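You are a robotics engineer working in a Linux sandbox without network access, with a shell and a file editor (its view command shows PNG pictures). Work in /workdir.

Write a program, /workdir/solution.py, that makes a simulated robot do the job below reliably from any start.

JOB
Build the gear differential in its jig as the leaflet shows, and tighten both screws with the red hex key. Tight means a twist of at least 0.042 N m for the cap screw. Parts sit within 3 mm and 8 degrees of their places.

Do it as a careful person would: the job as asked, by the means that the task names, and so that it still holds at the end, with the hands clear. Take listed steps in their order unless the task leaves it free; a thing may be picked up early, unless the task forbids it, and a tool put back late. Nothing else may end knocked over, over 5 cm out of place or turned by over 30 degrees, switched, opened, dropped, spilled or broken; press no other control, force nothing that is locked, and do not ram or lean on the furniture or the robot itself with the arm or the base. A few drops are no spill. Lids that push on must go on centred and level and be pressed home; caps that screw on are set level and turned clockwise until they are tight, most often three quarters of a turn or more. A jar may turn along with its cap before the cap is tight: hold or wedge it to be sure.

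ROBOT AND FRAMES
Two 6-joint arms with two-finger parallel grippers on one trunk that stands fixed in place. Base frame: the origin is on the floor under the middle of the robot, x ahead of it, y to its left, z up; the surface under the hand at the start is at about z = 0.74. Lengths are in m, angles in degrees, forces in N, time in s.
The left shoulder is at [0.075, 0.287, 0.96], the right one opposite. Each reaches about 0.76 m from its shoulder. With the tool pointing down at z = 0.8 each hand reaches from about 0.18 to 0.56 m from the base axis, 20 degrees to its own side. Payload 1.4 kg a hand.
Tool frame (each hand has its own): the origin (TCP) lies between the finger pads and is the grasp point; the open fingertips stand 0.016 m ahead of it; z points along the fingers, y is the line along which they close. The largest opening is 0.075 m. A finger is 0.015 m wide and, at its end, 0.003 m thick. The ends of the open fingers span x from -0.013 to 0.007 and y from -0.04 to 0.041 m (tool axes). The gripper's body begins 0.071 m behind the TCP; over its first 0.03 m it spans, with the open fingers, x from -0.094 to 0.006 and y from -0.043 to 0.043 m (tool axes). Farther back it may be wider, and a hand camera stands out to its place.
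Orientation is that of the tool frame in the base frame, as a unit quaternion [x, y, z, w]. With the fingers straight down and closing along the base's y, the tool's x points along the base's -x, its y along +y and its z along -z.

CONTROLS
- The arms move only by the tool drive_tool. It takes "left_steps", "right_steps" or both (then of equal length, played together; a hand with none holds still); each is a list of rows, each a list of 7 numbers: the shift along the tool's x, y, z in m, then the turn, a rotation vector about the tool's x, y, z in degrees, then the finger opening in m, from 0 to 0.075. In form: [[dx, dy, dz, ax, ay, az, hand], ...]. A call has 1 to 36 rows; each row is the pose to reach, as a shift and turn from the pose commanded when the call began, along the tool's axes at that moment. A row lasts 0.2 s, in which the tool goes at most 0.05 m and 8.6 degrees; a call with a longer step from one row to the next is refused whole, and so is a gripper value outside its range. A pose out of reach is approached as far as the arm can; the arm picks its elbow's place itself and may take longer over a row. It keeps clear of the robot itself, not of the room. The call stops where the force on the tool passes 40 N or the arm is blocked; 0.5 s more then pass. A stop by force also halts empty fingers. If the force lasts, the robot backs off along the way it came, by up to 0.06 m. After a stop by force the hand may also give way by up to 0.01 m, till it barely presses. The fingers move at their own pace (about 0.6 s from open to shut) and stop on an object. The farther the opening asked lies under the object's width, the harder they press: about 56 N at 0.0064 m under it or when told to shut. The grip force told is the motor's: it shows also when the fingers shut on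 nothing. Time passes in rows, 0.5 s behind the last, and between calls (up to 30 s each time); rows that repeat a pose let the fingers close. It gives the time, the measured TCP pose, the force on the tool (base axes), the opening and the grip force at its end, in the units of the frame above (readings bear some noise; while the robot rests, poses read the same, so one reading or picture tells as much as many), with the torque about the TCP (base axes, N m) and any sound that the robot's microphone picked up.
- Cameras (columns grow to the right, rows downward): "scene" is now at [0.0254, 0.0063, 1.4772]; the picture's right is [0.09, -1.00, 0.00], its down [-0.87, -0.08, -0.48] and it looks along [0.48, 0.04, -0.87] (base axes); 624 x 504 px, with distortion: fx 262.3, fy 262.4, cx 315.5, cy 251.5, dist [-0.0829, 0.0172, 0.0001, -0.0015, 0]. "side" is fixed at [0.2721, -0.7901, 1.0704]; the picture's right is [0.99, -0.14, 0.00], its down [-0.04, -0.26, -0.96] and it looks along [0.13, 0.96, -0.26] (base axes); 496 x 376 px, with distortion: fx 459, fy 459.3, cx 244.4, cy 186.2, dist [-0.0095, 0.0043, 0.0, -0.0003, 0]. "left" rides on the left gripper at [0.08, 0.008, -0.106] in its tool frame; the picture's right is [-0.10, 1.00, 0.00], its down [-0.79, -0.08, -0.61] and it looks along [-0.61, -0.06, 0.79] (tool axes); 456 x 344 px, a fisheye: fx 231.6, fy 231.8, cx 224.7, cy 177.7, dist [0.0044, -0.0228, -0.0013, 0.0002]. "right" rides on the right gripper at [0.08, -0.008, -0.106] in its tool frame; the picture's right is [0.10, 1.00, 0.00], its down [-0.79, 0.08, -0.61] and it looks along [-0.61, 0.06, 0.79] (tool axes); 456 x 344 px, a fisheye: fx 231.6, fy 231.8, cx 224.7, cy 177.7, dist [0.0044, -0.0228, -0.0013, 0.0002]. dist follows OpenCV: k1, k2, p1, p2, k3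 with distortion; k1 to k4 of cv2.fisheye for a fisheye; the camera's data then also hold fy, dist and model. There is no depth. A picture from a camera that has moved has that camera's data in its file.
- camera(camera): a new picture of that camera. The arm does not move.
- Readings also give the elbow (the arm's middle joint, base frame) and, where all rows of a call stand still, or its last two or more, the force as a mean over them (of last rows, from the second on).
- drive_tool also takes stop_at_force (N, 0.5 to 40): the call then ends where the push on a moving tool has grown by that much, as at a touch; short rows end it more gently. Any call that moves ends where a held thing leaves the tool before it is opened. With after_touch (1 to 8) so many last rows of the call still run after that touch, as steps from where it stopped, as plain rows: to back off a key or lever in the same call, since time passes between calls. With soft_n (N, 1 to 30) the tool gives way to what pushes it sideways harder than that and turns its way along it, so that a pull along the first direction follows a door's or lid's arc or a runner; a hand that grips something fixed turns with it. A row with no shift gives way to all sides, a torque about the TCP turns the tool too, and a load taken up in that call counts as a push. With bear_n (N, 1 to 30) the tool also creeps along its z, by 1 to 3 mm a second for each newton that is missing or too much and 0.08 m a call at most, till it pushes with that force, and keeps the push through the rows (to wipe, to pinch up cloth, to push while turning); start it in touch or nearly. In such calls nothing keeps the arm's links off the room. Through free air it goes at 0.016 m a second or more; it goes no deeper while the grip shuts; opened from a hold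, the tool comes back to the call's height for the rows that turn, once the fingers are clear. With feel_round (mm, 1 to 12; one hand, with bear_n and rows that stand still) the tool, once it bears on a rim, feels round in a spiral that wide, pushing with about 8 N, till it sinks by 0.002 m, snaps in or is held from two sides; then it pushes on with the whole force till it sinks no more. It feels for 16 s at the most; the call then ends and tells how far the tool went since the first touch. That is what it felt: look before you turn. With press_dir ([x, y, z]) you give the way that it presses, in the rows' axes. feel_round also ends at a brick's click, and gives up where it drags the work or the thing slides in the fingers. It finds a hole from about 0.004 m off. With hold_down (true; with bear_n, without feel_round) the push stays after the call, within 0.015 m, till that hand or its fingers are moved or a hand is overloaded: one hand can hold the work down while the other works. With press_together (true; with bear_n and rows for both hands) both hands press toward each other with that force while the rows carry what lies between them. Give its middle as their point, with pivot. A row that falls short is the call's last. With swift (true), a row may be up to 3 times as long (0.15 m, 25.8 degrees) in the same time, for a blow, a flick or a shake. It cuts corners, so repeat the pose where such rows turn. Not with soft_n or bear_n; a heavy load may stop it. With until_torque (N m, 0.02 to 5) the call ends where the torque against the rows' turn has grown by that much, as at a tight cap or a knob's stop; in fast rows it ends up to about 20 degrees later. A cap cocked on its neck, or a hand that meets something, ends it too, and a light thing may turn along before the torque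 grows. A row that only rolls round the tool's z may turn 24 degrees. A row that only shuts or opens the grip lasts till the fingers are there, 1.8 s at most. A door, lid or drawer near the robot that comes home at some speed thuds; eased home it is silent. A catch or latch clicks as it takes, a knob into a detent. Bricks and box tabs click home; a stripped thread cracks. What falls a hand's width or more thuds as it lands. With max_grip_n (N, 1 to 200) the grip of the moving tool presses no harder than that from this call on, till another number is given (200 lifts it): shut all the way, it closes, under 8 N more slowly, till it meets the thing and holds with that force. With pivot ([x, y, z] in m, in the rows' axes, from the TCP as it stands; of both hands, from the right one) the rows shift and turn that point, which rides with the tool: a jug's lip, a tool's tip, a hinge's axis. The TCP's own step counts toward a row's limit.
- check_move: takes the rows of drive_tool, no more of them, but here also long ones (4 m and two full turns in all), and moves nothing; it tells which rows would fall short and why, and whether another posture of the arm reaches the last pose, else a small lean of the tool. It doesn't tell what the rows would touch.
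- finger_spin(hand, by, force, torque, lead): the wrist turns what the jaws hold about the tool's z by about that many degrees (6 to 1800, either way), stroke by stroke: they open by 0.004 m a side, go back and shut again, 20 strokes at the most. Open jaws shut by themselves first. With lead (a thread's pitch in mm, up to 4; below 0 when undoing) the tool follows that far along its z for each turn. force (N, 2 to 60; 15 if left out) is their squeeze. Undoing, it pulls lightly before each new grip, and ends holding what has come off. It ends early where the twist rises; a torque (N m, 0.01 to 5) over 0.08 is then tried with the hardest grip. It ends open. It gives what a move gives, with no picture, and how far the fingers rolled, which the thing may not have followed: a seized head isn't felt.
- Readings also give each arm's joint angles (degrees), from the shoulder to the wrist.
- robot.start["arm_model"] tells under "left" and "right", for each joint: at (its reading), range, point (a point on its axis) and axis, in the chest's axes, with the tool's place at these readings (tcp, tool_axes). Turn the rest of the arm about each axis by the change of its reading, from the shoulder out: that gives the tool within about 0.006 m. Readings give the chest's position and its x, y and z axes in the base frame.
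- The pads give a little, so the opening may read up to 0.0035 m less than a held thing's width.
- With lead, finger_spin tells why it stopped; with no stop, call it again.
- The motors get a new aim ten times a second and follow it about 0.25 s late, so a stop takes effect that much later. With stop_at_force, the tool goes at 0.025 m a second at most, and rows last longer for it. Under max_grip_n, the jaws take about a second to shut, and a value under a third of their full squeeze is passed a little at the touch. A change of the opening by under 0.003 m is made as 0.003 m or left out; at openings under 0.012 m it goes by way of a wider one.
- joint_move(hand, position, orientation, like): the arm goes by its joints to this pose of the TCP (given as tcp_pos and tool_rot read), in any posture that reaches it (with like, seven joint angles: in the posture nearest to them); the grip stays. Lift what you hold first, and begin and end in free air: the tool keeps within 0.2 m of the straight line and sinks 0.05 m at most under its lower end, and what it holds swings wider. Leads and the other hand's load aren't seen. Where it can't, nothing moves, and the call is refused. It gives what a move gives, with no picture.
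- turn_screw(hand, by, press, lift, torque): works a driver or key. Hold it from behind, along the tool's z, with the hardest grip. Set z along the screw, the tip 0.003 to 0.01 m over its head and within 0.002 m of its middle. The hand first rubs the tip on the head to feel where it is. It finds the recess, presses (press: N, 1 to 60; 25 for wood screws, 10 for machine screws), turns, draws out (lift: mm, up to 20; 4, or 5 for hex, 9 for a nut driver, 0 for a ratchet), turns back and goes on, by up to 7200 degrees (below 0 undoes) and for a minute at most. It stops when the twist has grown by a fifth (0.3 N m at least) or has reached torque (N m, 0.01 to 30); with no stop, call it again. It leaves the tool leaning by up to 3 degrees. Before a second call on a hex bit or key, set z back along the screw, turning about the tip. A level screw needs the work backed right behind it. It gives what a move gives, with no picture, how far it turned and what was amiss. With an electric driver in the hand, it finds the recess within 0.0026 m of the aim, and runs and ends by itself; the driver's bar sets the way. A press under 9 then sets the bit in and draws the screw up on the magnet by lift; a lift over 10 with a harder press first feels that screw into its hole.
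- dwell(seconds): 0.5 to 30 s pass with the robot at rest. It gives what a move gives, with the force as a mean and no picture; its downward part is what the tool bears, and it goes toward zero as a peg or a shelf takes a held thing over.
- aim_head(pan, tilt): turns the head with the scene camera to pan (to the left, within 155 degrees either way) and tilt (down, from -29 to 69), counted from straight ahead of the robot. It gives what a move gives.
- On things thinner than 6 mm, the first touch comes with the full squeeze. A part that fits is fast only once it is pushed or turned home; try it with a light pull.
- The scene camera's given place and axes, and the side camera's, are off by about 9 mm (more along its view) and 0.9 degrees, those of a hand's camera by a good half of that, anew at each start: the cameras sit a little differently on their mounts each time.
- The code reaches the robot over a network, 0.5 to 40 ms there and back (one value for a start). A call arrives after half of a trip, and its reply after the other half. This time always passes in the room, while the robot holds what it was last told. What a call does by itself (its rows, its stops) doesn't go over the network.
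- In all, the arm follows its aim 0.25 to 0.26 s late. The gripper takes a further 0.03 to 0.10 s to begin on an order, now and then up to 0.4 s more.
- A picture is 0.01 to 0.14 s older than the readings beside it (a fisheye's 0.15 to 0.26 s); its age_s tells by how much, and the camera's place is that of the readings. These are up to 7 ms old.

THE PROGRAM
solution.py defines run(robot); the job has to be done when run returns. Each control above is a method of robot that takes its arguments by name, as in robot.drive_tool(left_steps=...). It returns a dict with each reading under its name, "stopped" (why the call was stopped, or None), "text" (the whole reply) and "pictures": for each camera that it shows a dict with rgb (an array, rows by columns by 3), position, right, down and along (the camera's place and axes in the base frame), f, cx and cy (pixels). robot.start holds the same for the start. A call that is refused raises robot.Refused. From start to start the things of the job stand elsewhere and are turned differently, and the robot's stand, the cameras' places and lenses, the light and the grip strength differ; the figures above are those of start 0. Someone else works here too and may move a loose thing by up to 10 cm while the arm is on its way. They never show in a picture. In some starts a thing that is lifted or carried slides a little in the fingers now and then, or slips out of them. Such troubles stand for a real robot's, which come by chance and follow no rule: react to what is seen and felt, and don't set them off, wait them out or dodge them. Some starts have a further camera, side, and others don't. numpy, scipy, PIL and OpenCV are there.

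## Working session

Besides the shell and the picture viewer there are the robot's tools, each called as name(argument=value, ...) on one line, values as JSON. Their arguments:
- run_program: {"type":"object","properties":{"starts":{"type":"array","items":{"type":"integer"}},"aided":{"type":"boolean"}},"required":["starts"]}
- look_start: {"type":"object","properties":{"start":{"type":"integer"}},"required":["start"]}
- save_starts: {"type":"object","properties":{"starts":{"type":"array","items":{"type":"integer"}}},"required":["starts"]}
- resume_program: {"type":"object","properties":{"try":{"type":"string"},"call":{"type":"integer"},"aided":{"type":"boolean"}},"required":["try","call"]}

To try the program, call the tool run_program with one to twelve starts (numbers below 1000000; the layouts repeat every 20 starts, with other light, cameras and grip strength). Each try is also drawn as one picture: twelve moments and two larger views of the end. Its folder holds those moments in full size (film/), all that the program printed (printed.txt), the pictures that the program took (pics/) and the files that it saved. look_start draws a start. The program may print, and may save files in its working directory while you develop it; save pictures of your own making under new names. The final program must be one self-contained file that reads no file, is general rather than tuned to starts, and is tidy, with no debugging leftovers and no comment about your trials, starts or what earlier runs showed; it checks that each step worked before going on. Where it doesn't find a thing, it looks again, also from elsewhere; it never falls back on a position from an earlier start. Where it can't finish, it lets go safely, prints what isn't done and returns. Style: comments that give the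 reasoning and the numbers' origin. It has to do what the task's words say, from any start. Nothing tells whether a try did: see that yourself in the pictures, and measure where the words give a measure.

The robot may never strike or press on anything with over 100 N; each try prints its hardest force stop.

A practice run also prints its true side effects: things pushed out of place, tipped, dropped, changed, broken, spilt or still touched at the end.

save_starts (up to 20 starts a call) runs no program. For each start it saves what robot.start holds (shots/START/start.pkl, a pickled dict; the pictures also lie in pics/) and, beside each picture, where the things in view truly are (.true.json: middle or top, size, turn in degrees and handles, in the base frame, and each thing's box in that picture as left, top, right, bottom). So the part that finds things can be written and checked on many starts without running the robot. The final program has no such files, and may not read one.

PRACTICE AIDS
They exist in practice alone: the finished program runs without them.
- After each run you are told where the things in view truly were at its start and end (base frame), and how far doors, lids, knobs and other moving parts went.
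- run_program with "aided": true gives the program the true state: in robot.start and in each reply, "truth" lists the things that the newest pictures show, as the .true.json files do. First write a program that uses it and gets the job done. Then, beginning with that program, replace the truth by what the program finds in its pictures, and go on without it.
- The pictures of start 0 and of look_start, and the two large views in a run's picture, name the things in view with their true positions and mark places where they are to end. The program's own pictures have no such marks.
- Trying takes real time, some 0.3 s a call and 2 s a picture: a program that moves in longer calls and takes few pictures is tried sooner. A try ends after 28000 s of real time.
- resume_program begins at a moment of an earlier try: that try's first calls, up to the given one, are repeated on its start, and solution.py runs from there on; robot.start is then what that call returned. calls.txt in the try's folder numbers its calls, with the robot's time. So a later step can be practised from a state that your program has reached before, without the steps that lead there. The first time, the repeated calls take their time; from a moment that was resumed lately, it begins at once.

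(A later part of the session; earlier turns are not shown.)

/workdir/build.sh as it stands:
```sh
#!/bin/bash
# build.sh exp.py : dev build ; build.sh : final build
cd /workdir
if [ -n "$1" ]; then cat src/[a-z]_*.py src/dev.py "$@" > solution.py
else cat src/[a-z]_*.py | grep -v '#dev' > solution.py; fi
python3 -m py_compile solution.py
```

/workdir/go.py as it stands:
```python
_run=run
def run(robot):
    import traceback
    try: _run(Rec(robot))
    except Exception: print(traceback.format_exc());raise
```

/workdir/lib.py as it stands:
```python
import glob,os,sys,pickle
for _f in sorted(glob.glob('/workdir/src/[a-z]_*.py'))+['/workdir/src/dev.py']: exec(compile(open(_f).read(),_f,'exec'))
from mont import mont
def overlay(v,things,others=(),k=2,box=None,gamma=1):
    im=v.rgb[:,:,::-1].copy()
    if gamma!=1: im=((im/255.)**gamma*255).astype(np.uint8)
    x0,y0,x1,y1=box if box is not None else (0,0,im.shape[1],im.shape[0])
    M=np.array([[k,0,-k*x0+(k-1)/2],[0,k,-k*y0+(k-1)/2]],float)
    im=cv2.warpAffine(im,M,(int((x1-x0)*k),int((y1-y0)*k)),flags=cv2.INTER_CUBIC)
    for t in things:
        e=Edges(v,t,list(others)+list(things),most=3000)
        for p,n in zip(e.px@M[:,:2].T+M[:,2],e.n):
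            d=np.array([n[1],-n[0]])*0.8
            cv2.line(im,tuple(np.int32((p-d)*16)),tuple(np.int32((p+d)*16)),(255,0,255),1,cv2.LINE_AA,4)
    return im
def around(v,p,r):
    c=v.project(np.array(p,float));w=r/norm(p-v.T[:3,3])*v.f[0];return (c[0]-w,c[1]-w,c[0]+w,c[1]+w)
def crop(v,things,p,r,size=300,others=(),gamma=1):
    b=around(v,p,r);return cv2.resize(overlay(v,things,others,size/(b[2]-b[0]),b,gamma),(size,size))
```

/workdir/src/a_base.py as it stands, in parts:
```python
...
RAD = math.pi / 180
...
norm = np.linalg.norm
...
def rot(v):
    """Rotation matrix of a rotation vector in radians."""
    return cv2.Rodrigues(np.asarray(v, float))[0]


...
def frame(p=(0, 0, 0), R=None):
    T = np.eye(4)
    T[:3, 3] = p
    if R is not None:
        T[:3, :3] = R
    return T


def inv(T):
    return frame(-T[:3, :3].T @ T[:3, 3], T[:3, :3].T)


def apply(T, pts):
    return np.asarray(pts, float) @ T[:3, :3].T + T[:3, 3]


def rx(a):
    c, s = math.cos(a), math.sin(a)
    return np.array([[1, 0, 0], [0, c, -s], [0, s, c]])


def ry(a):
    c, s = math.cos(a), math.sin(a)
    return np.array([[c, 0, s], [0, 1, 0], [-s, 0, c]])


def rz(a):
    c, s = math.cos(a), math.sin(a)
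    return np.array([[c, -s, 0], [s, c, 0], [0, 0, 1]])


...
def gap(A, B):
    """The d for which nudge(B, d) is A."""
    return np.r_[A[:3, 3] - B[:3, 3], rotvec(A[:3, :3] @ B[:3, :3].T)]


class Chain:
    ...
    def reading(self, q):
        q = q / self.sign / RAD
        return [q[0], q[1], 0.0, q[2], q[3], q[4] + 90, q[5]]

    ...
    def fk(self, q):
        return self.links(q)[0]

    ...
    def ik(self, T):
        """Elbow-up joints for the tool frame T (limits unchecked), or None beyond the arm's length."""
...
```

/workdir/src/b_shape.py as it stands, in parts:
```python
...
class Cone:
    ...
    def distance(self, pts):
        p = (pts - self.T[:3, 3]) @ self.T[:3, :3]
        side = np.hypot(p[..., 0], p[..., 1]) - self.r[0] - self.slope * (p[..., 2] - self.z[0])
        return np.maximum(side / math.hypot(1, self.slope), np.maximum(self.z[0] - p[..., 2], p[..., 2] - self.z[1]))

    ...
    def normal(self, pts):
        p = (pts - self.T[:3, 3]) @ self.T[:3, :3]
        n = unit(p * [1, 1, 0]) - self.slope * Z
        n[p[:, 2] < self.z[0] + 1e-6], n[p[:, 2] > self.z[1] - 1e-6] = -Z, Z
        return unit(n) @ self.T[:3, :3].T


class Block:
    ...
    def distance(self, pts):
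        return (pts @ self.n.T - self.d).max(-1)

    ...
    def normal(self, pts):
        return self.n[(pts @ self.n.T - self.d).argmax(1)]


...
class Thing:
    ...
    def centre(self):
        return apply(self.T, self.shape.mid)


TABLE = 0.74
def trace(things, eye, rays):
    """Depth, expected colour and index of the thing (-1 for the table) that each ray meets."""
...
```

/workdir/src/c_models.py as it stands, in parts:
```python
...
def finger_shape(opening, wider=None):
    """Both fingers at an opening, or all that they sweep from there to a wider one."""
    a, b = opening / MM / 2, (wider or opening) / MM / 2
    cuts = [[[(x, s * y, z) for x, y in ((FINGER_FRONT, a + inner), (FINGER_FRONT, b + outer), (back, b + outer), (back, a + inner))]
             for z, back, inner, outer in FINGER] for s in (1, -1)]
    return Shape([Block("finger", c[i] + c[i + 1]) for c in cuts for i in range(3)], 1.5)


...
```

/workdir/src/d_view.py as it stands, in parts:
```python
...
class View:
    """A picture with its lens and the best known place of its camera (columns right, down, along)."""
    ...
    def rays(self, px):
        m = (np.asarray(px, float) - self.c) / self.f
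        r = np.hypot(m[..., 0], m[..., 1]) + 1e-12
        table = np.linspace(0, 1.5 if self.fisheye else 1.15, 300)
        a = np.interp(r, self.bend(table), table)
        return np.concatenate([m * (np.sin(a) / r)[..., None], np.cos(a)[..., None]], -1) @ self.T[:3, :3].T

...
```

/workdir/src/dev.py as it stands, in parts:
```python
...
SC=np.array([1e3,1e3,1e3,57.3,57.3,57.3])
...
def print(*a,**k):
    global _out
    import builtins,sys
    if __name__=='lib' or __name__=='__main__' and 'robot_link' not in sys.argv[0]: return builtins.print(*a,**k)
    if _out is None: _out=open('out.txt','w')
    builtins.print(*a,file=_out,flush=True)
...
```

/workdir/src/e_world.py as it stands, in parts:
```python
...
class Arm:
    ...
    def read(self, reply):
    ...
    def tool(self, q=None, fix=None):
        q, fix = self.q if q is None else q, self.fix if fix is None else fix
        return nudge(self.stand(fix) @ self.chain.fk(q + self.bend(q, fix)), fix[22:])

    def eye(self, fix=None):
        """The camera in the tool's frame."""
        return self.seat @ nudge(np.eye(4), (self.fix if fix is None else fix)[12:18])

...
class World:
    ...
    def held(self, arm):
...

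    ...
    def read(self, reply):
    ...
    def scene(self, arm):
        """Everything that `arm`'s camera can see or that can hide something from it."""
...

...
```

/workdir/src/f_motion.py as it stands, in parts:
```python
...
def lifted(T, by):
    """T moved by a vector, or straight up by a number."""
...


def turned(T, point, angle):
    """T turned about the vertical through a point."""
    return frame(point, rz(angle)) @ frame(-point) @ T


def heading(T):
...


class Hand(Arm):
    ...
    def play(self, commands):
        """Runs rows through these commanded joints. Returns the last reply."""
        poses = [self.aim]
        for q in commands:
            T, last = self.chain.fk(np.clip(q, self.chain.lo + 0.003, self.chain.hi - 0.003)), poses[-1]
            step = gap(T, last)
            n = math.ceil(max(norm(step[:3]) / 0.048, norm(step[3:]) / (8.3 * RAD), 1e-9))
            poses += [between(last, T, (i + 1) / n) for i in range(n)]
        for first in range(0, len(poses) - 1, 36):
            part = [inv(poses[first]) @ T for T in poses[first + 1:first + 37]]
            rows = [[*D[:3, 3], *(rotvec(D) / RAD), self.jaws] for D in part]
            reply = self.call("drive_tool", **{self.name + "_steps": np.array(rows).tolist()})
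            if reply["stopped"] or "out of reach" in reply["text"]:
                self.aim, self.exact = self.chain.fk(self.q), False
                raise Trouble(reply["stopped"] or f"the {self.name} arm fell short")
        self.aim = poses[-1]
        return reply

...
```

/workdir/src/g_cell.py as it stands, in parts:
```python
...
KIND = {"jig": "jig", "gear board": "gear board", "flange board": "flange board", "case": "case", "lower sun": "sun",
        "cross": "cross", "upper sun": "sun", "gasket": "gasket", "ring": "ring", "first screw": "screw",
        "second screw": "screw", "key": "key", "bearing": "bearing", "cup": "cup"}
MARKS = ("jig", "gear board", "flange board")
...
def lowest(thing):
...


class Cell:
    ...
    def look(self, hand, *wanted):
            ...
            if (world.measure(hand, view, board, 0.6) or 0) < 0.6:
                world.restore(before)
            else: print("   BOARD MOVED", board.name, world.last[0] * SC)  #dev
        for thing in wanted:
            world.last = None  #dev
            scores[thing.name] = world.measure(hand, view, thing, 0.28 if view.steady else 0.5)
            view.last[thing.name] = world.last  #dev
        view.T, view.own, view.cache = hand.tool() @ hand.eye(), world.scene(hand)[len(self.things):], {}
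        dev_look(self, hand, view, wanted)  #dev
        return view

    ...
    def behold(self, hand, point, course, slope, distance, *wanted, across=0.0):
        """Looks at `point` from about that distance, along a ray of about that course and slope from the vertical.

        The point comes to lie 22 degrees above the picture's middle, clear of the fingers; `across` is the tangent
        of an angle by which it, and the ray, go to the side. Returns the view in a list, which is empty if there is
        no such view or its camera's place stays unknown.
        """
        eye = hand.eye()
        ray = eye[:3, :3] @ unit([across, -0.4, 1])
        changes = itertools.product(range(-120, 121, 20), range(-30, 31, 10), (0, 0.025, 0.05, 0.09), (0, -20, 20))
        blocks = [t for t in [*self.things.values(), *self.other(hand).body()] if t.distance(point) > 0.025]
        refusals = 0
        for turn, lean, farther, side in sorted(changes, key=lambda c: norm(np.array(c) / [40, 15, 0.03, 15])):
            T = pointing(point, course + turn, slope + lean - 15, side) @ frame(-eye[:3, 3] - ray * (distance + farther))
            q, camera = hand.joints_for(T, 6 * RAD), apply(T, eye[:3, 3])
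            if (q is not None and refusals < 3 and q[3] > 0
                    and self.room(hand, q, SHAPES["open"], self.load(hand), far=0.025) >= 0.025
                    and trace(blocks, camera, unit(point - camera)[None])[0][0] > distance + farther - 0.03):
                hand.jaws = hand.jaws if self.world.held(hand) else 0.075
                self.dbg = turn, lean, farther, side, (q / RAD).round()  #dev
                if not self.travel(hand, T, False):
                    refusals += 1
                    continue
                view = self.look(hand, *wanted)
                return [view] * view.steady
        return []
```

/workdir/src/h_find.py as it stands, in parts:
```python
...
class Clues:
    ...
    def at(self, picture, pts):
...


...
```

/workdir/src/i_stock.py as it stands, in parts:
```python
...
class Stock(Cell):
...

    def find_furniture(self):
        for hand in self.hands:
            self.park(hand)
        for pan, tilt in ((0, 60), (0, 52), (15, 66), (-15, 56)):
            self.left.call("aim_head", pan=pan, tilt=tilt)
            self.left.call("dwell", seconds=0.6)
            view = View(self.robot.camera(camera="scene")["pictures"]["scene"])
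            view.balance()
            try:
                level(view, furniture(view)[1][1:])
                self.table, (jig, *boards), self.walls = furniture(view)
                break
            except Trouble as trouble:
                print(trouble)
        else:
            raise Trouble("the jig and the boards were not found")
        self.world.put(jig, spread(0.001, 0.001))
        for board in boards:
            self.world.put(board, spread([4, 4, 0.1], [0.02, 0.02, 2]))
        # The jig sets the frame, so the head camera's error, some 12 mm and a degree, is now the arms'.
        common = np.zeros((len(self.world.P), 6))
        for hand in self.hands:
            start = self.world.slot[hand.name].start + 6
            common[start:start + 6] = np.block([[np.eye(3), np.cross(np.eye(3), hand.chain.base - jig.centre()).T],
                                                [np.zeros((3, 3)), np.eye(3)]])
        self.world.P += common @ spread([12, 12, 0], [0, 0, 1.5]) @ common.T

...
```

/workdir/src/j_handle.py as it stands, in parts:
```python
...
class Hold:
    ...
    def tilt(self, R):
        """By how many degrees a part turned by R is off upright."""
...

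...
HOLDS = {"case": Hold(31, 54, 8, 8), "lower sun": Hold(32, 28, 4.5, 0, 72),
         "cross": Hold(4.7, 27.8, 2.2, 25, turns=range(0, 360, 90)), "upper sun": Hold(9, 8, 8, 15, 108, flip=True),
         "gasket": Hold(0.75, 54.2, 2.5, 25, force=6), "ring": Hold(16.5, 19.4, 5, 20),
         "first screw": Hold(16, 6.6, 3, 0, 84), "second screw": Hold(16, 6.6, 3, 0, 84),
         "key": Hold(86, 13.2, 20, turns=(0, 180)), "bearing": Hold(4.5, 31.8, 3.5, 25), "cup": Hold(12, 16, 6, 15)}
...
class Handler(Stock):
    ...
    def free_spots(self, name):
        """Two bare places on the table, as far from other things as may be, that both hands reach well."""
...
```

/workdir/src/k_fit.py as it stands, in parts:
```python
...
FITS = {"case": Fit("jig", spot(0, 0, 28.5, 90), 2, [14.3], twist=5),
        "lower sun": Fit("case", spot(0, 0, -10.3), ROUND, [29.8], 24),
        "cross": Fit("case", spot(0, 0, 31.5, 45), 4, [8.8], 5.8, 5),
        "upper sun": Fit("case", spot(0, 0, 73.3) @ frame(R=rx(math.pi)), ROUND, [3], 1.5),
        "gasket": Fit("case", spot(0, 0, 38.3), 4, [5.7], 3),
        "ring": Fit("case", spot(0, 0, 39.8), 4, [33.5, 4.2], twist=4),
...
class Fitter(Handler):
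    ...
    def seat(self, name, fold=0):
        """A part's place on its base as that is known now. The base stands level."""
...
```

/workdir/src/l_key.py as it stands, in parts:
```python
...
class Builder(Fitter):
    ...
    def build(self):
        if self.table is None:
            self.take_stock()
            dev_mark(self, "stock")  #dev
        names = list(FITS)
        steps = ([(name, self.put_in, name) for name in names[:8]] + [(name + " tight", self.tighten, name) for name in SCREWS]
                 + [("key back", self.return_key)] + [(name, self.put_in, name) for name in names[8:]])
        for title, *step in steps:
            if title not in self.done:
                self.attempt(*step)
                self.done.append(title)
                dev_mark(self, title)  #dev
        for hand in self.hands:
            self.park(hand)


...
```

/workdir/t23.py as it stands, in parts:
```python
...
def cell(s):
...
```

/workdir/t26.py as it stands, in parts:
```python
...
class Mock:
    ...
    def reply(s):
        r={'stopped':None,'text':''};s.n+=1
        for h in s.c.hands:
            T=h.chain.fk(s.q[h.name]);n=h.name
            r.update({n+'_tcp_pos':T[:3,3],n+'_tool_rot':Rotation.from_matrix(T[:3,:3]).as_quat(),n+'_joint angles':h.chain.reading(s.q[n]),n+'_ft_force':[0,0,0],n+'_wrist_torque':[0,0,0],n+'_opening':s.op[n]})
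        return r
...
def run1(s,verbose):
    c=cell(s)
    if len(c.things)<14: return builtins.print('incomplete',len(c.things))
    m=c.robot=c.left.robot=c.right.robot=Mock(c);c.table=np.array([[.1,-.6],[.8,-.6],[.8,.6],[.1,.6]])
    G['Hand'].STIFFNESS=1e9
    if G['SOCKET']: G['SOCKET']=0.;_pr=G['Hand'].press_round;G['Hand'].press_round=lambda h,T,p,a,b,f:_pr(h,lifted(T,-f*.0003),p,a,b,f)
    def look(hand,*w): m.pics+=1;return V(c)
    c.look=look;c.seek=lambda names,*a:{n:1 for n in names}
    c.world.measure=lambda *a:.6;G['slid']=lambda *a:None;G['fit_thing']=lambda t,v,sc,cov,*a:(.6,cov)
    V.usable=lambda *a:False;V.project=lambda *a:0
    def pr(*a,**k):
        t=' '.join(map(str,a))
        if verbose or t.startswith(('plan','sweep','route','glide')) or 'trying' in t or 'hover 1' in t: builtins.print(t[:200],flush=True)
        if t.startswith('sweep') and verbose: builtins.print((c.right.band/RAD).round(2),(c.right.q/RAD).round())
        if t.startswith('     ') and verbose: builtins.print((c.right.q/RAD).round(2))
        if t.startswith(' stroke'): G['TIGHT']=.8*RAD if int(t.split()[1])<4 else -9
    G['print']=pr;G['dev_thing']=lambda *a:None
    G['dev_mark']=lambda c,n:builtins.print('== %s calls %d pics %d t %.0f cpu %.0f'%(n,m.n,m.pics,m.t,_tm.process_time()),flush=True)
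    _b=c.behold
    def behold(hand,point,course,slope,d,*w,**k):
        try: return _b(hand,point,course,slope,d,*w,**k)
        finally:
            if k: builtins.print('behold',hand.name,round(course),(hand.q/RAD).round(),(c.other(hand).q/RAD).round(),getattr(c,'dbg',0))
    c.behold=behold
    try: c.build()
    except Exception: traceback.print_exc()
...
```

```bash
cd /workdir && sed -i 's/return \[view\] \* view.steady/return [view] if view.steady else []/' src/g_cell.py && grep -n "\] \* " src/[a-z]_*.py | grep -v "np\.\|RAD" | cut -c1-200; cat src/d_view.py; grep -n "^def trace" -A32 src/b_shape.py
```

```text
src/a_base.py:107:        pts = [self.base, self.base + self.l[0] * out]
src/a_base.py:131:        u = math.hypot(w[0], w[1]) - self.l[0] - self.l[3] * math.sin(pitch)
src/a_base.py:132:        v = w[2] - self.l[3] * math.cos(pitch)
src/b_shape.py:51:        b = o[0] * d[0] + o[1] * d[1] - r * dr
src/b_shape.py:200:            up = shape.normals(o + t[:, None] * d[hit], piece) @ R[2]
src/c_models.py:9:    return [Cone("grey", 7.8, top, outer, at=at)] + [Cone("black", 9, top, inner, at=at, cut=True)] * (inner > 0)
src/d_view.py:87:        pts, px, owner, n = pts[ok], px[ok], owner[ok], unit(way[ok] * 1e3)[:, ::-1] * [1, -1]
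src/d_view.py:116:        line = self.view.sample(self.px[:, None] + s[:, None] * self.n[:, None])
src/e_world.py:38:        return fix[:6] + [0, fix[18] * math.sin(q[1]) + fix[19] * fore, fix[20] * fore,
src/e_world.py:39:                          fix[21] * math.sin(pitch), 0.7 * fix[21] * math.sin(q[4]) * math.cos(pitch), 0]
src/f_motion.py:125:        reply = self.play(commands + commands[-1:] * 2 + [path[-1]])
src/f_motion.py:211:        return self.call("drive_tool", **{self.name + "_steps": [[0, 0, 0, 0, 0, 0, opening]] * wait}, max_grip_n=force)
src/g_cell.py:104:            else: print("   BOARD MOVED", board.name, world.last[0] * SC)  #dev
src/g_cell.py:180:                                                           + hand.chain.base[1] * Y, self.rng.uniform(-60, 60))))
src/h_find.py:107:        beyond = ~within(table, eye[:2] + depth[..., None] * self.rays[..., :2], 0.015)
src/h_find.py:121:        shade = flats[0] * off[..., 0].clip(-0.9, 0)
src/h_find.py:200:            found.append(self.floor[i] + heights[level[i]] * Z)
src/h_find.py:201:            print("   spot", kind, (found[-1] * 1e3).round(0), votes.max().round(2))  #dev
src/h_find.py:213:                return entry[0] * min([1] + [0.3 + 2 * norm(way - ways[0]) for way in ways[1:]])
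src/h_find.py:246:                mask[1] -= mask[0] * mask[1].sum() / mask[0].sum()
src/l_key.py:49:            return [(cost, home)] * int(cost < math.inf)
src/l_key.py:102:                fresh += [(angle, lag)] * int(inside)


# ---------------------------------------------------------------------------- pictures and fitting

class View:
    """A picture with its lens and the best known place of its camera (columns right, down, along)."""

    def __init__(self, pic):
        self.rgb = pic["rgb"]
        self.f, self.c = np.array([pic["f"], pic.get("fy", pic["f"])]), np.array([pic["cx"], pic["cy"]])
        self.k = np.array(pic.get("dist", np.zeros(5)), float)
        self.fisheye = pic.get("model") == "fisheye"
        U, _, Vt = np.linalg.svd(np.array([pic["right"], pic["down"], pic["along"]], float).T)
        self.told = frame(pic["position"], U @ Vt)
        self.T = self.told.copy()
        self.free = np.ones(self.rgb.shape[:2], np.uint8)
        self.own = []
        self.gain = np.ones(3, np.float32)
        self.cache = {}

    def bend(self, a):
        """Picture radius (in focal lengths) of a ray at the angle `a` from the optical axis."""
        k = self.k
        if self.fisheye:
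            s = a * a
            return a * (1 + s * (k[0] + s * (k[1] + s * (k[2] + s * k[3]))))
        r = np.tan(np.minimum(a, 1.15))
        return r * (1 + r * r * (k[0] + r * r * k[1]))

    def project(self, pts):
        p = (pts - self.T[:3, 3]) @ self.T[:3, :3]
        r = np.hypot(p[..., 0], p[..., 1]) + 1e-12
        return p[..., :2] * (self.bend(np.minimum(np.arctan2(r, p[..., 2]), 1.5)) / r)[..., None] * self.f + self.c

    def rays(self, px):
        m = (np.asarray(px, float) - self.c) / self.f
        r = np.hypot(m[..., 0], m[..., 1]) + 1e-12
        table = np.linspace(0, 1.5 if self.fisheye else 1.15, 300)
        a = np.interp(r, self.bend(table), table)
        return np.concatenate([m * (np.sin(a) / r)[..., None], np.cos(a)[..., None]], -1) @ self.T[:3, :3].T

    def on_plane(self, px, z):
        d = self.rays(px)
        return self.T[:3, 3] + d * ((z - self.T[2, 3]) / np.minimum(d[..., 2], -0.02))[..., None]

    def usable(self, px):
        h, w = self.free.shape
        x, y = np.rint(px[..., 0]).astype(int), np.rint(px[..., 1]).astype(int)
        return (x > 2) & (x < w - 3) & (y > 2) & (y < h - 3) & (self.free[y.clip(0, h - 1), x.clip(0, w - 1)] > 0)

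    def balance(self):
        """Scales the channels so that the table looks like WOOD, whatever the light and exposure."""
        h, w = self.free.shape
        px = np.stack(np.meshgrid(np.arange(10, w - 10, 5), np.arange(5, h - 10, 5)), -1).reshape(-1, 2)
        c = self.rgb[px[:, 1], px[:, 0]].astype(float) + 1
        warm = np.log(c[:, 0] / c[:, 2])
        wood = (warm > 0.2) & (warm < 0.9) & (c[:, 0] > 60) & (c[:, 1] > 0.7 * c[:, 0]) & self.usable(px)
        if wood.sum() > 50:
            self.gain = (WOOD / np.median(c[wood], 0)).astype(np.float32)
        self.cache = {}

    def smooth(self, blur):
        if blur not in self.cache:
            self.cache[blur] = cv2.GaussianBlur(self.rgb * self.gain, (0, 0), blur)
        return self.cache[blur]

    def sample(self, px, blur=0.6):
        grid = px.reshape(-1, px.shape[-2], 2).astype(np.float32)
        return cv2.remap(self.smooth(blur), grid, None, cv2.INTER_CUBIC if blur < 1 else cv2.INTER_LINEAR,
                         borderMode=cv2.BORDER_REPLICATE).reshape(px.shape[:-1] + (3,))


class Edges:
    """The edges of one thing that a view should show, with the colour step expected across each."""

    def __init__(self, view, thing, others=(), most=400):
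        self.view, self.thing = view, thing
        eye = view.T[:3, 3]
        pts, tan, owner = thing.shape.outline(apply(inv(thing.T), eye))
        pts, tan = apply(thing.T, pts), tan @ thing.T[:3, :3].T
        px = view.project(pts)
        way = view.project(pts + 1e-5 * tan) - px
        # An edge seen nearly end-on tells nothing.
        ok = np.flatnonzero(view.usable(px) & (norm(way, axis=1) * norm(pts - eye, axis=1) > 0.3e-5 * view.f[0]))
        if len(ok) > 2 * most:
            ok = ok[np.linspace(0, len(ok) - 1, 2 * most).astype(int)]
        pts, px, owner, n = pts[ok], px[ok], owner[ok], unit(way[ok] * 1e3)[:, ::-1] * [1, -1]
        scene = [thing] + [t for t in list(others) + view.own if t.name != thing.name]
        probes = view.rays(px[:, None] + np.array([-1.8, -0.15, 0.15, 1.8])[:, None] * n[:, None])
        depth, colour, which = (a.reshape((len(px), 4) + a.shape[1:]) for a in trace(scene, eye, probes.reshape(-1, 3)))
        step = colour[:, 2] - colour[:, 1]
        size = norm(step, axis=1)
        off = depth[:, 1:3] - norm(pts - eye, axis=1)[:, None]
        ok = (np.abs(off.min(1)) < 3.5 * MM) & (size > 25) & (which[:, 1:3] == 0).any(1)
        # Two edges closer than the lens's blur push each other's peaks apart, so they count less.
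        crowd = (norm(colour[:, 0] - colour[:, 1], axis=1) + norm(colour[:, 3] - colour[:, 2], axis=1)) / (size + 1)
        self.pts, self.px, self.n, self.owner = pts[ok], px[ok], n[ok], owner[ok]
        self.step, self.size, self.clean = unit(step[ok]), size[ok], 1 / (1 + 3 * crowd[ok] ** 2)
        self.rim = (which[ok, 1] != which[ok, 2])
        self.flow = np.stack([view.project(self.pts + 1e-5 * a) - self.px for a in np.eye(3)], -1) / 1e-5

    def motion(self, about):
        """Pixels moved (N x 2 x 6) for a shift of the thing and a turn about the point `about`."""
        return np.concatenate([self.flow, np.cross((self.pts - about)[:, None], self.flow)], -1)

    def response(self, px, blur):
        """From about -1 to 1: how well the picture shows each edge at the pixels `px` (... x N x 2)."""
        d = self.n * max(1.2, blur)
        change = self.view.sample(px + d, blur) - self.view.sample(px - d, blur)
        fit = (change * self.step).sum(-1)
        return np.tanh(fit / (0.3 * self.size + 8)) * np.abs(fit) / (norm(change, axis=-1) + 3)

    def measure(self, reach):
        """How far across each edge the picture shows it (pixels), and how much to trust that."""
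        s = np.arange(-reach - 1, reach + 1.01, 0.5)
        line = self.view.sample(self.px[:, None] + s[:, None] * self.n[:, None])
        change = line[:, 2:] - line[:, :-2]
        fit = (change * self.step[:, None]).sum(-1)
        a, b, c = fit[:, :-2], fit[:, 1:-1], fit[:, 2:]
        good = np.tanh(b / (0.15 * self.size[:, None] + 4)) * (b / (norm(change[:, 1:-1], axis=-1) + 1)) ** 2
        good = good * ((b >= a) & (b > c) & (b > 3))
        i = (good * np.exp(-0.5 * (s[2:-2] / reach) ** 2)).argmax(1)
        j = np.arange(len(i))
        a, b, c = a[j, i], b[j, i], c[j, i]
        return s[2:-2][i] + 0.25 * ((a - c) / np.minimum(a - 2 * b + c, -1e-6)).clip(-1, 1), good[j, i] * self.clean


EDGE_NOISE = 0.6  # pixels; wider than one edge point's scatter, as neighbouring points share their errors


def solve(J, r, w, info, pull, width):
    """Robust least squares for J d = r with a prior (information `info`, centred on `pull`)."""
    d = np.zeros(J.shape[1])
    for scale in (width, width, width * 0.6, width * 0.4, width * 0.25, 0, 0):
        k = w / (1 + ((r - J @ d) / max(scale, 0.5)) ** 2) ** 2 / EDGE_NOISE ** 2
        H = J.T @ (J * k[:, None]) + info
        d = np.linalg.solve(H, J.T @ (k * r) + info @ pull)
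    return d, H


def search(sets, motions, cov, rounds=5, count=400):
    """The offset, within about two deviations `cov` of none, at which the edges match best."""
    rng = np.random.default_rng(0)
    root = np.linalg.cholesky(cov)
    picks = [np.linspace(0, len(e.px) - 1, min(len(e.px), 90)).astype(int) for e in sets]
    thin = []
    for e, k in zip(sets, picks):
        t = object.__new__(Edges)
        t.view, t.px, t.n, t.step, t.size = e.view, e.px[k], e.n[k], e.step[k], e.size[k]
        thin.append(t)
    flows = [m[k] @ root for m, k in zip(motions, picks)]
    reach = math.sqrt(np.mean(np.concatenate([(f ** 2).sum((1, 2)) for f in flows])))
    best, width = np.zeros((1, len(cov))), 1.1
    for _ in range(rounds):
        z = np.r_[best, best[rng.integers(len(best), size=count)] + width * rng.standard_normal((count, len(cov)))]
        blur = min((1, 2, 3, 5, 8), key=lambda b: abs(b - 0.35 * width * reach))
        score = sum(t.response(t.px + np.moveaxis(f @ z.T, -1, 0), blur).sum(1) for t, f in zip(thin, flows))
        score = score / sum(len(k) for k in picks) - 0.004 * (z ** 2).sum(1)
        best, width = z[np.argsort(-score)[:12]], width * 0.5
    return root @ best[0]


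def spread(mm, degrees):
    return np.diag(np.r_[np.broadcast_to(mm, 3) * MM, np.broadcast_to(degrees, 3) * RAD] ** 2)


def agreement(sets):
    """The share of the expected edges that the picture shows within about a pixel."""
    total = hits = 0
    for e in (e for e in sets if len(e.px)):
        r, w = e.measure(2)
        total += e.clean.sum()
        hits += (np.minimum(w * 1.6, e.clean) * np.exp(-(r / 1.1) ** 4)).sum()
    return hits / (total + 2)


def locate_camera(view, marks, others, cov):
    """Moves the view's camera, from a guess with the covariance `cov`, to where the `marks` fit."""
    guess, info = view.T.copy(), np.linalg.inv(cov)
    wide = cov[3:, 3:].trace() + cov[:3, :3].trace() / 0.04 > 0.014 ** 2
    H, sets = info, []
    for reach in (None, 5, 3, 2) if wide else (4, 2):
        sets = [e for e in (Edges(view, t, others) for t in marks) if len(e.px) > 5]
        if not sets:
            return 0.0, cov
        motions = [-e.motion(view.T[:3, 3]) for e in sets]
        if reach is None:
            d = search(sets, motions, cov, 6, 600)
        else:
            J = np.concatenate([np.einsum("ni,nij->nj", e.n, m) for e, m in zip(sets, motions)])
            r, w = (np.concatenate(a) for a in zip(*(e.measure(reach) for e in sets)))
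            d, H = solve(J, r, w, info, gap(guess, view.T), reach)
        view.T = nudge(view.T, d)
    for e in sets:
        e.px = view.project(e.pts)
    return agreement(sets), np.linalg.inv(H)


def fit_thing(thing, views, others, cov, reaches=(None, 3, 2, 2), extra=None):
    """Moves `thing`, from a guess whose centre and turn have the covariance `cov`, to where the views show it.

    Returns the share of its edges that the views show there and the covariance that is left.
    """
    pivot = frame(thing.shape.mid)
    guess, info = thing.T @ pivot, np.linalg.inv(cov)
    H, sets = info, []
    for reach in reaches:
        sets = [e for e in (Edges(v, thing, others) for v in views) if len(e.px) > 3]
        if not sets:
            return 0.0, cov
        now = thing.T @ pivot
        motions = [e.motion(now[:3, 3]) for e in sets]
        if reach is None:
            d = search(sets, motions, cov, 4, 200)
        else:
            J = np.concatenate([np.einsum("ni,nij->nj", e.n, m) for e, m in zip(sets, motions)])
            r, w = (np.concatenate(a) for a in zip(*(e.measure(reach) for e in sets)))
            d, H = solve(J, r, w, info, gap(guess, now), reach)
        thing.T = nudge(now, d) @ inv(pivot)
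    for e, m in zip(sets, motions):
        e.px = e.px + m @ d
    return agreement(sets), np.linalg.inv(H)
185:def trace(things, eye, rays):
186-    """Depth, expected colour and index of the thing (-1 for the table) that each ray meets."""
187-    depth = np.where(rays[:, 2] < -0.02, (TABLE - eye[2]) / np.minimum(rays[:, 2], -0.02), 8.0)
188-    colour, which = np.tile(np.array(WOOD, float), (len(rays), 1)), np.full(len(rays), -1)
189-    for k, thing in enumerate(things):
190-        shape, R = thing.shape, thing.T[:3, :3]
191-        to = thing.centre() - eye
192-        near = np.flatnonzero(rays @ to > math.sqrt(to @ to - shape.radius ** 2) if norm(to) > shape.radius
193-                              else np.ones(len(rays)))
194-        if len(near):
195-            o, d = (eye - thing.T[:3, 3]) @ R, rays[near] @ R
196-            t, piece = shape.cast(o, d)
197-            hit = t < depth[near]
198-            near, t, piece = near[hit], t[hit], piece[hit]
199-            # The light comes from above: walls look about two thirds as bright as tops.
200-            up = shape.normals(o + t[:, None] * d[hit], piece) @ R[2]
201-            depth[near], which[near] = t, k
202-            colour[near] = shape.colour[piece] * (0.68 + 0.32 * np.maximum(up, -0.5))[:, None]
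203-    return depth, colour, which
```

```bash
cd /workdir && cat > t27.py <<'EOF'
# kinematic mock with rendered hand pictures: python3 t27.py LAYOUT [event:name ...]  events: slide drop move
import lib
from t23 import *
import builtins,traceback,time as _tm
G=lib.__dict__
class Mock:
    class Refused(Exception): pass
    def __init__(s,n,events):
        s.w=w=cell(n);s.start=w.robot.start;s.ev=events;s.rng=np.random.default_rng(n);s.H={h.name:h for h in w.hands}
        for h in w.hands: h.fix[:6]=s.rng.normal(0,.02,6);h.read(s.start)
        s.cmd={h.name:h.chain.fk(h.q) for h in w.hands};s.n=s.t=s.pics=0;s.truth={};s.held={};s.rays={};s.turn=0
    def reply(s):
        r={'stopped':None,'text':''};s.n+=1
        for n,h in s.H.items():
            T=h.chain.fk(h.q)
            r.update({n+'_tcp_pos':T[:3,3],n+'_tool_rot':Rotation.from_matrix(T[:3,:3]).as_quat(),n+'_joint angles':h.chain.reading(h.q),n+'_ft_force':[0,0,0],n+'_wrist_torque':[0,0,0],n+'_opening':h.opening})
        return r
    def aim_head(s,**k): return s.reply()
    dwell=aim_head
    def camera(s,camera):
        p=dict(s.start['pictures'][camera]);s.pics+=1
        if camera!='scene':
            h=s.H[camera];v=View(p);v.T=np.eye(4)
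            if camera not in s.rays: s.rays[camera]=v.rays(np.stack(np.meshgrid(np.arange(456),np.arange(260)),-1).reshape(-1,2))
            T=h.tool()@h.eye();im=np.zeros((344,456,3),np.float32)
            im[:260]=trace(s.w.world.scene(h)+s.w.walls,T[:3,3],s.rays[camera]@T[:3,:3].T)[1].reshape(260,456,3)
            p['rgb']=(cv2.GaussianBlur(im,(0,0),.9)+s.rng.normal(0,1.5,im.shape)).clip(0,255).astype(np.uint8)
        return {'pictures':{camera:p}}
    def joint_move(s,hand,position,like,orientation):
        s.cmd[hand]=frame(position,Rotation.from_quat(orientation).as_matrix());s.t+=1;return s.reply()
    def land(s,t,xy=None):
        if xy is not None: t.T=lifted(t.T,np.r_[xy-t.centre()[:2],0])
        z=TABLE+.0078*any(s.w.things[m].distance(np.r_[t.centre()[:2],TABLE+.004])<0 for m in MARKS[1:]);t.T=lifted(t.T,z-lowest(t))
    def jaws(s,h,o):
        n=h.name;W=s.w
        if o==0 and n not in s.held:
            p=apply(h.tool(),[0,0,.008]);t=min((t for t in W.things.values() if t.name in HOLDS),key=lambda t:norm(apply(t.T,HOLDS[t.name].point)-p))
            if norm(apply(t.T,HOLDS[t.name].point)-p)<.016: s.held[n]=[t,inv(h.tool())@t.T,0];o=HOLDS[t.name].width-.001
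        elif o==0: return
        elif n in s.held:
            t=s.held.pop(n)[0];hold=HOLDS[t.name]
            for nm in FITS:
                S=W.seat(nm)
                if KIND[nm]==KIND[t.name] and norm(S[:2,3]-t.T[:2,3])<.003 and S[2,2]*t.T[2,2]>.9:
                    builtins.print('MOCK seated',t.name,'as',nm,(gap(t.T,S)*SC).round(1));t.T=turned(S,S[:3,3],heading(t.T)-heading(S));break
            else:
                if t.name=='key': t.T=lifted(t.T,-.01)
                else:
                    if hold.tilt(t.T)<hold.sway+4: t.T=frame(t.T[:3,3],rz(heading(t.T))@hold.upright)
                    s.land(t)
        if abs(o-h.opening)>1e-5: h.opening,h.fingers=o,finger_shape(o)
    def drive_tool(s,**k):
        ok=True
        for n,h in s.H.items():
            rows=k.get(n+'_steps')
            if not rows: continue
            assert len(rows)<=36
            for r in rows:
                T=s.cmd[n]@frame(r[:3],rot(np.array(r[3:6])*RAD));q=h.chain.ik(T)
                if q is None or (q<h.chain.lo-1e-3).any() or (q>h.chain.hi+1e-3).any(): ok=False;continue
                h.q=np.clip(h.q,q-h.BAND*.85,q+h.BAND*.85)
            s.cmd[n]=T;s.t+=.2*len(rows)+.5
            if n in s.held:
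                e=s.held[n];t=e[0];e[2]+=1
                if e[2]==2 and 'slide:'+t.name in s.ev:
                    s.ev.remove('slide:'+t.name);e[1]=frame([.0015,0,.002],ry(6*RAD))@e[1];builtins.print('MOCK slide',t.name)
                t.T=h.tool()@e[1]
                if e[2]==2 and 'drop:'+t.name in s.ev:
                    s.ev.remove('drop:'+t.name);del s.held[n];h.opening=0.;h.fingers=finger_shape(0);builtins.print('MOCK drop',t.name)
                    t.T=frame(t.T[:3,3],rz(s.rng.uniform(0,6))@rx({'sun':72,'screw':84,'cup':90,'case':88,'key':90}.get(KIND[t.name],0)*RAD)@rz(0 if t.name!='key' else 0));s.land(t,s.w.free_spots(t.name)[0][:2])
            elif rows[-1][6]<.075:
                for e in [e for e in s.ev if e.startswith('move:')]:
                    t=s.w.things[e[5:]]
                    if norm(t.centre()-h.tool()[:3,3])<.07 and s.w.done_==e[5:]:
                        s.ev.remove(e);s.land(t,s.w.free_spots(t.name)[0][:2]);builtins.print('MOCK move',t.name,t.centre())
            if 'max_grip_n' in k or rows[-1][6]>0: s.jaws(h,rows[-1][6])
        r=s.reply()
        if not ok: r['text']='out of reach'
        return r
m=Mock(int(sys.argv[1]),[e.replace('_',' ') for e in sys.argv[2:]]);W=m.w;W.table=np.array([[.12,-.65],[.85,-.65],[.85,.65],[.12,.65]])
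G['level']=lambda *a:None;G['furniture']=lambda v:(W.table,[W.things[n].at(W.things[n].T.copy()) for n in MARKS],W.walls)
G['Hand'].STIFFNESS=1e9;G['SOCKET']=0.;_pr=G['Hand'].press_round;G['Hand'].press_round=lambda h,T,p,a,b,f:_pr(h,lifted(T,-f*.0004),p,a,b,f)
def pr(*a,**k):
    t=' '.join(map(str,a));builtins.print(t[:200],flush=True)
    if t.startswith(' stroke'): G['TIGHT']=.8*RAD if int(t.split()[1])<2 else -9
G['print']=pr;G['dev_look']=lambda *a:None
def thing(c,n,tag): builtins.print('THING',n,tag,min(((gap(c.things[n].T@frame(t.shape.mid),t.T@frame(t.shape.mid))*SC).round(1) for t in W.things.values() if KIND[t.name]==KIND[n]),key=lambda g:norm(g[:3])))
G['dev_thing']=thing
def mark(c,n):
    L=['stock']+list(FITS)+[0];W.done_=L[L.index(n)+1] if n in L else 'bearing' if n=='key back' else 0
    builtins.print('== %s calls %d pics %d t %.0f cpu %.0f'%(n,m.n,m.pics,m.t,_tm.process_time()),flush=True)
G['dev_mark']=mark;W.done_=0
G['run'](m)
EOF
(timeout 500 python3 t27.py 1 > /tmp/m1.txt 2>&1 &  timeout 500 python3 t27.py 2 slide:case drop:lower_sun move:cross slide:ring drop:first_screw slide:key move:bearing > /tmp/m2.txt 2>&1; wait); for f in /tmp/m1.txt /tmp/m2.txt; do grep -vE "settle|spot|cand|^ +[0-9]" $f | cut -c1-150 | tail -60; done
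```

```text
route left 47 -1.7 [0.025 0.025]
   observed [-0.1 -0.2  0.2 -0.1  0.  -0. ] at point [-0.1 -0.2  0.2]
route left 47 -1.7 [0.025 0.025]
 stroke 0 miss 0 start 525 aim [-0.   0.1  0.1] hover [0.3 0.6 1.4]
 touch [ 0.1  0.3 -0. ]
 stroke 1 miss 0 start 476 aim [-0.1  0.1 -1.2] hover [0.4 0.5 2.4]
 touch [-0. -0. -0.]
 stroke 2 miss 0 start 476 aim [-0.3 -0.1 -2.5] hover [0.4 0.5 2.3]
 touch [-0.  -0.1 -0. ]
== first screw tight calls 263 pics 150 t 608 cpu 130
sweep second screw right 290 520
   observed [-0.  -0.1  0.2 -0.  -0.   0. ] at point [-0.  -0.1  0.2]
 stroke 0 miss 0 start 520 aim [-0.1 -0.   0.1] hover [0.4 0.6 1.4]
 touch [ 0.1  0.3 -0. ]
 stroke 1 miss 0 start 471 aim [-0.1  0.  -1.1] hover [0.6 0.4 2.7]
 touch [ 0.  -0.2 -0. ]
 stroke 2 miss 0 start 471 aim [-0.1 -0.  -2.3] hover [0.3 0.5 2.1]
 touch [-0.1 -0.  -0. ]
== second screw tight calls 300 pics 163 t 682 cpu 135
   hover 0 [ 1.2  0.3 39.5  0.  -0.1  1.7]
 touch [-1.5 -0.5 34.  -0.2  0.9  1.7]
 down [-0.3  0.2 28.   0.   0.1  0. ] [0 0 0]
   home [-0.1  0.3  9.  -0.   0.1  0. ] [0 0 0]
   inspect 0: 0.98 [ 0.1 -0.2 -0.6 -0.2  0.   0. ]
THING key placed [  -0.1   -0.3    0.8   -0.4   -0.4 -180. ]
== key back calls 311 pics 168 t 709 cpu 137
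     pose 0.44 0.95 -> 1.13 5 4.9 [ 282.8 -215.1  759.9] tilt 0 -> 0 rest -0.2
     pose 0.44 0.95 -> 1.13 5 4.9 [ 282.8 -215.1  759.9] tilt 30 -> 0 rest -0.2
     pose 0.44 0.95 -> 1.13 5 4.9 [ 282.8 -215.1  759.9] tilt 30 -> 0 rest -0.2
     pose 0.44 0.95 -> 1.13 5 4.9 [ 282.8 -215.1  759.9] tilt 45 -> 0 rest -0.2
THING bearing found 1.13 [-0.2 -0.1 -0.1  0.1  0.1 85.1]
plan bearing right 1.29 [ 11.  16. 139.  24.  -0.  70.] [48. 52. 60. 66. -0.  1.] 0.048 lean 0 [ 0.   0.  12.5] to [355.  20. 818.] tilt 0
gripped 0.0308 [ 0.2 -0.1 -0.6  0.   0.2  0. ]
in hand 0.0308 [ 0.1 -0.1 -0.7 -0.5 -0.2  0. ]
   hover 0 [ 0.6  0.6 15.4  0.2 -0.1  1.3]
 touch [-0.6 -0.7  9.6 -0.4  0.4  1.3]
 down [-0.8  0.6  3.8  0.   0.1  0.1] [0 0 0]
   home [-0.2  0.2 -1.   0.   0.1 -0. ] [0 0 0]
   pushed [-0.2  0.2 -1.   0.   0.1 -0. ] [0 0 0]
MOCK seated bearing as bearing [ -0.2   0.3  -1.   -0.   -0.1 -70.1]
   inspect 0: 0.96 [-0.  -0.   0.  -0.2  0.1  0. ]
THING bearing placed [ 0.  -0.  -0.  -0.   0.  85.1]
== bearing calls 333 pics 182 t 765 cpu 146
     pose 0.68 0.97 -> 1.24 5 5.0 [270.  192.1 759. ] tilt 0 -> 0 rest 0.1
     pose 0.68 0.97 -> 1.25 5 5.0 [270.  192.1 759. ] tilt 15 -> 0 rest 0.1
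     pose 0.68 0.97 -> 1.25 5 5.0 [270.  192.1 759. ] tilt 15 -> 0 rest 0.1
     pose 0.27 0.35 -> 0.46 5 4.7 [266.3 193.7 760.7] tilt 45 -> 38 rest -0.7
THING cup found 1.25 [-0.   0.1 -0.  -0.  -0.1  0.7]
plan cup left 0.64 [-24.  20. 132.  27.  -1. -22.] [-44.  43.  71.  65.  -1.   1.] 0.032 lean 0 [-0. -0. 10.] to [355.  20. 830.] tilt 0
gripped 0.015 [-0.6  0.3 -0.8  0.1  0.2  0.2]
in hand 0.015 [-0.6 -0.2 -0.7  0.1 -0.2  0.2]
   hover 0 [ 0.5 -0.4 16.3 -0.1 -0.  -0. ]
 touch [-0.6  0.7 10.8  0.4  0.5 -0. ]
 down [ 0.   0.   5.3 -0.   0.  -0. ] [0 0 0]
   home [ 0.  0. -1. -0.  0.  0.] [0 0 0]
   pushed [ 0.  0. -1. -0.  0.  0.] [0 0 0]
MOCK seated cup as cup [ -0.1   0.1  -0.8  -0.    0.1 -75.2]
   inspect 0: 0.94 [-0.  -0.1  0.1 -0.2 -0.2  0.1]
THING cup placed [0.1 0.  0.  0.  0.  0.2]
== cup calls 355 pics 196 t 817 cpu 155
THING bearing found 1.24 [-0.  -0.1 -0.   0.  -0.1 -0. ]
     pose 0.82 0.93 -> 1.26 4 3.9 [220.  -80.  743.9] tilt 0 -> 0 rest -0.1
     pose 0.82 0.93 -> 1.26 4 3.9 [220.  -80.  743.9] tilt 15 -> 0 rest -0.1
     pose 0.81 0.93 -> 1.26 4 3.9 [220.  -80.  743.9] tilt 30 -> 0 rest -0.1
     pose 0.81 0.93 -> 1.26 4 3.9 [220.  -80.  743.9] tilt 15 -> 0 rest -0.1
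THING bearing found 1.26 [-0.   0.  -0.1 -0.   0.  -0. ]
plan bearing right 1.82 [ 55.  29. 123.  28.  -1.  -5.] [43. 43. 76. 60. -1. -2.] 0.048 lean 0 [-0.  -0.  13.9] to [355. -30. 818.] tilt 0
gripped 0.0308 [ 0.   0.1  0.2 -0.1 -0.1 -0.2]
in hand 0.0308 [ 0.1 -0.2  0.2 -0.9  0.2 -0.2]
   hover 0 [ 0.8  0.7 14.3  0.  -0.2  0.4]
 touch [-0.4 -0.4  9.6 -0.4  0.4  0.4]
 down [-0.2  0.1  4.  -0.1 -0.   0.1] [0 0 0]
   home [-0.1  0.1 -1.  -0.1 -0.  -0. ] [0 0 0]
   pushed [-0.1  0.1 -1.  -0.1 -0.  -0. ] [0 0 0]
MOCK seated bearing as bearing [  -0.1    0.2   -0.9    0.5   -0.8 -105. ]
   inspect 0: 0.96 [-0.  -0.   0.  -0.1  0.2  0. ]
THING bearing placed [ 0.1 -0.  -0.1  0.   0.  -0.1]
== bearing calls 477 pics 278 t 1177 cpu 236
     pose 0.44 0.25 -> 0.43 5 5.0 [231.9 178.1 752.3] tilt 0 -> 0 rest 1.3
     pose 0.76 0.94 -> 1.23 5 5.0 [235.3 177.5 746.8] tilt 90 -> 93 rest -1.7
     pose 0.66 0.90 -> 1.15 5 5.0 [235.3 177.5 746.8] tilt 90 -> 87 rest -1.8
     pose 0.66 0.91 -> 1.14 5 5.0 [235.3 177.5 746.8] tilt 60 -> 86 rest -1.9
THING cup found 1.23 [-0.   0.   0.1 -2.3  0.6 -0.1]
plan cup left 10.3 [-29.  32. 126.  39.   1. -20.] [-66.  59.  69.  60.  -2.  -8.] 0.032 lean 80 [-3.   0.  12.4] to [215. -71. 748.] tilt 85
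gripped 0.015 [-0.3  0.6 -0.5 -0.2  0.1  0.3]
in hand 0.015 [-0.2 -0.5 -0.5 -0.4 -0.5 -0.2]
   set down [-1.5  3.  -0.9  0.6  0.3  0. ]
route right 47 -5.0 [0.025 0.025]
route right 47 -16.0 [0.025 0.025]
route right 47 -6.2 [0.025 0.025]
     pose 0.42 0.23 -> 0.40 3 3.0 [216.7 -74.2 749.9] tilt 0 -> 0 rest -1.1
     pose 0.74 0.90 -> 1.19 3 3.0 [218.6 -76.8 748.5] tilt 90 -> 93 rest -0.1
     pose 0.75 0.95 -> 1.25 3 3.0 [218.6 -76.9 748.6] tilt 90 -> 87 rest 0.1
     pose 0.75 0.95 -> 1.25 3 3.0 [218.6 -76.9 748.6] tilt 60 -> 87 rest 0.0
THING cup found 1.25 [-0.   0.1 -0.1  2.1 -1.5  0.4]
plan cup right 5.6 [ 40.  18. 144.   7. -38. -77.] [ 63.  58.  82.  72.   9. -14.] 0.032 lean 50 [ 3.   0.  12.4] to [220. -77. 742.] tilt 15
gripped 0.015 [ 0.3  0.1  0.7 -0.7 -0.8 -0. ]
in hand 0.015 [ 0.3  0.3  0.6 -0.4 -0.8  0.3]
route right 47 -0.6 [0.025 0.022]
   set down [-2.  -3.8 -1.1 -1.   0.5 -0. ]
route right 47 -3.9 [0.025 0.025]
route right 47 -16.0 [0.025 0.025]
route right 47 -9.8 [0.025 0.025]
     pose 0.62 0.97 -> 1.22 3 3.0 [218.5 -80.9 751.1] tilt 0 -> 0 rest 0.1
     pose 0.62 0.97 -> 1.22 3 3.0 [218.5 -80.9 751.1] tilt 15 -> 0 rest 0.1
     pose 0.62 0.97 -> 1.22 3 3.0 [218.5 -80.9 751.1] tilt 15 -> 0 rest 0.1
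     pose 0.33 0.37 -> 0.32 3 3.0 [220.4 -80.9 749.2] tilt 45 -> 53 rest -3.7
THING cup found 1.22 [-0.   0.   0.1  0.1  0.   0.5]
plan cup right 0.62 [ 56.  28. 123.  28.  -1.  -9.] [43. 42. 75. 63. -1. -2.] 0.032 lean 0 [-0.  0. 10.] to [355. -30. 830.] tilt 0
gripped 0.015 [-0.1 -0.3 -0.6 -0.2  0.1  0.2]
in hand 0.015 [-0.4 -0.  -0.6 -0.1 -0.3  0.5]
   hover 0 [ 0.5  0.6 15.6  0.1 -0.1 -0. ]
 touch [-0.5 -0.4 10.8 -0.4  0.5 -0. ]
 down [-0.   0.1  5.3  0.   0.  -0. ] [0 0 0]
   home [-0.  0. -1. -0.  0. -0.] [0 0 0]
   pushed [-0.  0. -1. -0.  0. -0.] [0 0 0]
MOCK seated cup as cup [ -0.1  -0.1  -0.8  -0.2  -0.1 -44.7]
   inspect 0: 0.94 [-0.   0.   0.   0.1  0.1 -0.1]
THING cup placed [ 0.1  0.1 -0.  -0.   0.  -0.4]
== cup calls 535 pics 314 t 1325 cpu 270
```

```bash
cd /workdir && grep -E "MOCK (slide|drop|move)|trying|SLIP|observed|Error|^==|watch" /tmp/m2.txt | cut -c1-150; ./build.sh go.py
```

```text
== stock calls 18 pics 11 t 46 cpu 33
MOCK slide case
   watch 0.11 0.98 [-5.5  0.1 -1.9  0.2  6.   0. ] (np.int64(1227), np.float64(0.9747351263243684)) SLIP
   observed [-0.1  0.   0.2 -0.  -0.  -0. ] at point [-0.1  0.   0.2]
== case calls 51 pics 28 t 120 cpu 47
MOCK drop lower sun
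the lower sun has slipped out; trying again
the left arm has no free way; trying again
== lower sun calls 123 pics 66 t 292 cpu 79
MOCK move cross [ 0.22 -0.08  0.75]
the cross is no longer where it was; trying again
== cross calls 173 pics 101 t 439 cpu 110
== upper sun calls 196 pics 115 t 495 cpu 119
== gasket calls 218 pics 129 t 545 cpu 130
MOCK slide ring
   watch 0.13 0.98 [-2.1 -3.7 -1.9 -5.2  2.7 -0.2] (np.int64(1089), np.float64(0.928374655647383)) SLIP
   observed [-0.1 -0.1  0.2  0.1  0.1 -0. ] at point [-0.1 -0.1  0.2]
== ring calls 244 pics 148 t 606 cpu 143
== first screw calls 277 pics 162 t 678 cpu 154
MOCK drop first screw
the second screw has slipped out; trying again
== second screw calls 328 pics 200 t 824 cpu 183
MOCK slide key
   watch 0.61 0.95 [-6.6 -6.5 -2.2 -4.   4.   0. ] (np.int64(379), np.float64(0.9525065963060686)) SLIP
   observed [-0.5 -0.7  0.7 -0.2  0.2  0. ] at point [-0.5 -0.6  0.7]
== first screw tight calls 377 pics 222 t 933 cpu 197
   observed [-0.1 -0.1  0.1 -0.   0.  -0.1] at point [-0.1 -0.1  0.1]
== second screw tight calls 414 pics 235 t 1008 cpu 203
== key back calls 425 pics 240 t 1037 cpu 205
MOCK move bearing [ 0.22  -0.08   0.744]
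the grip on the bearing failed; trying again
== bearing calls 477 pics 278 t 1177 cpu 236
== cup calls 535 pics 314 t 1325 cpu 270
```

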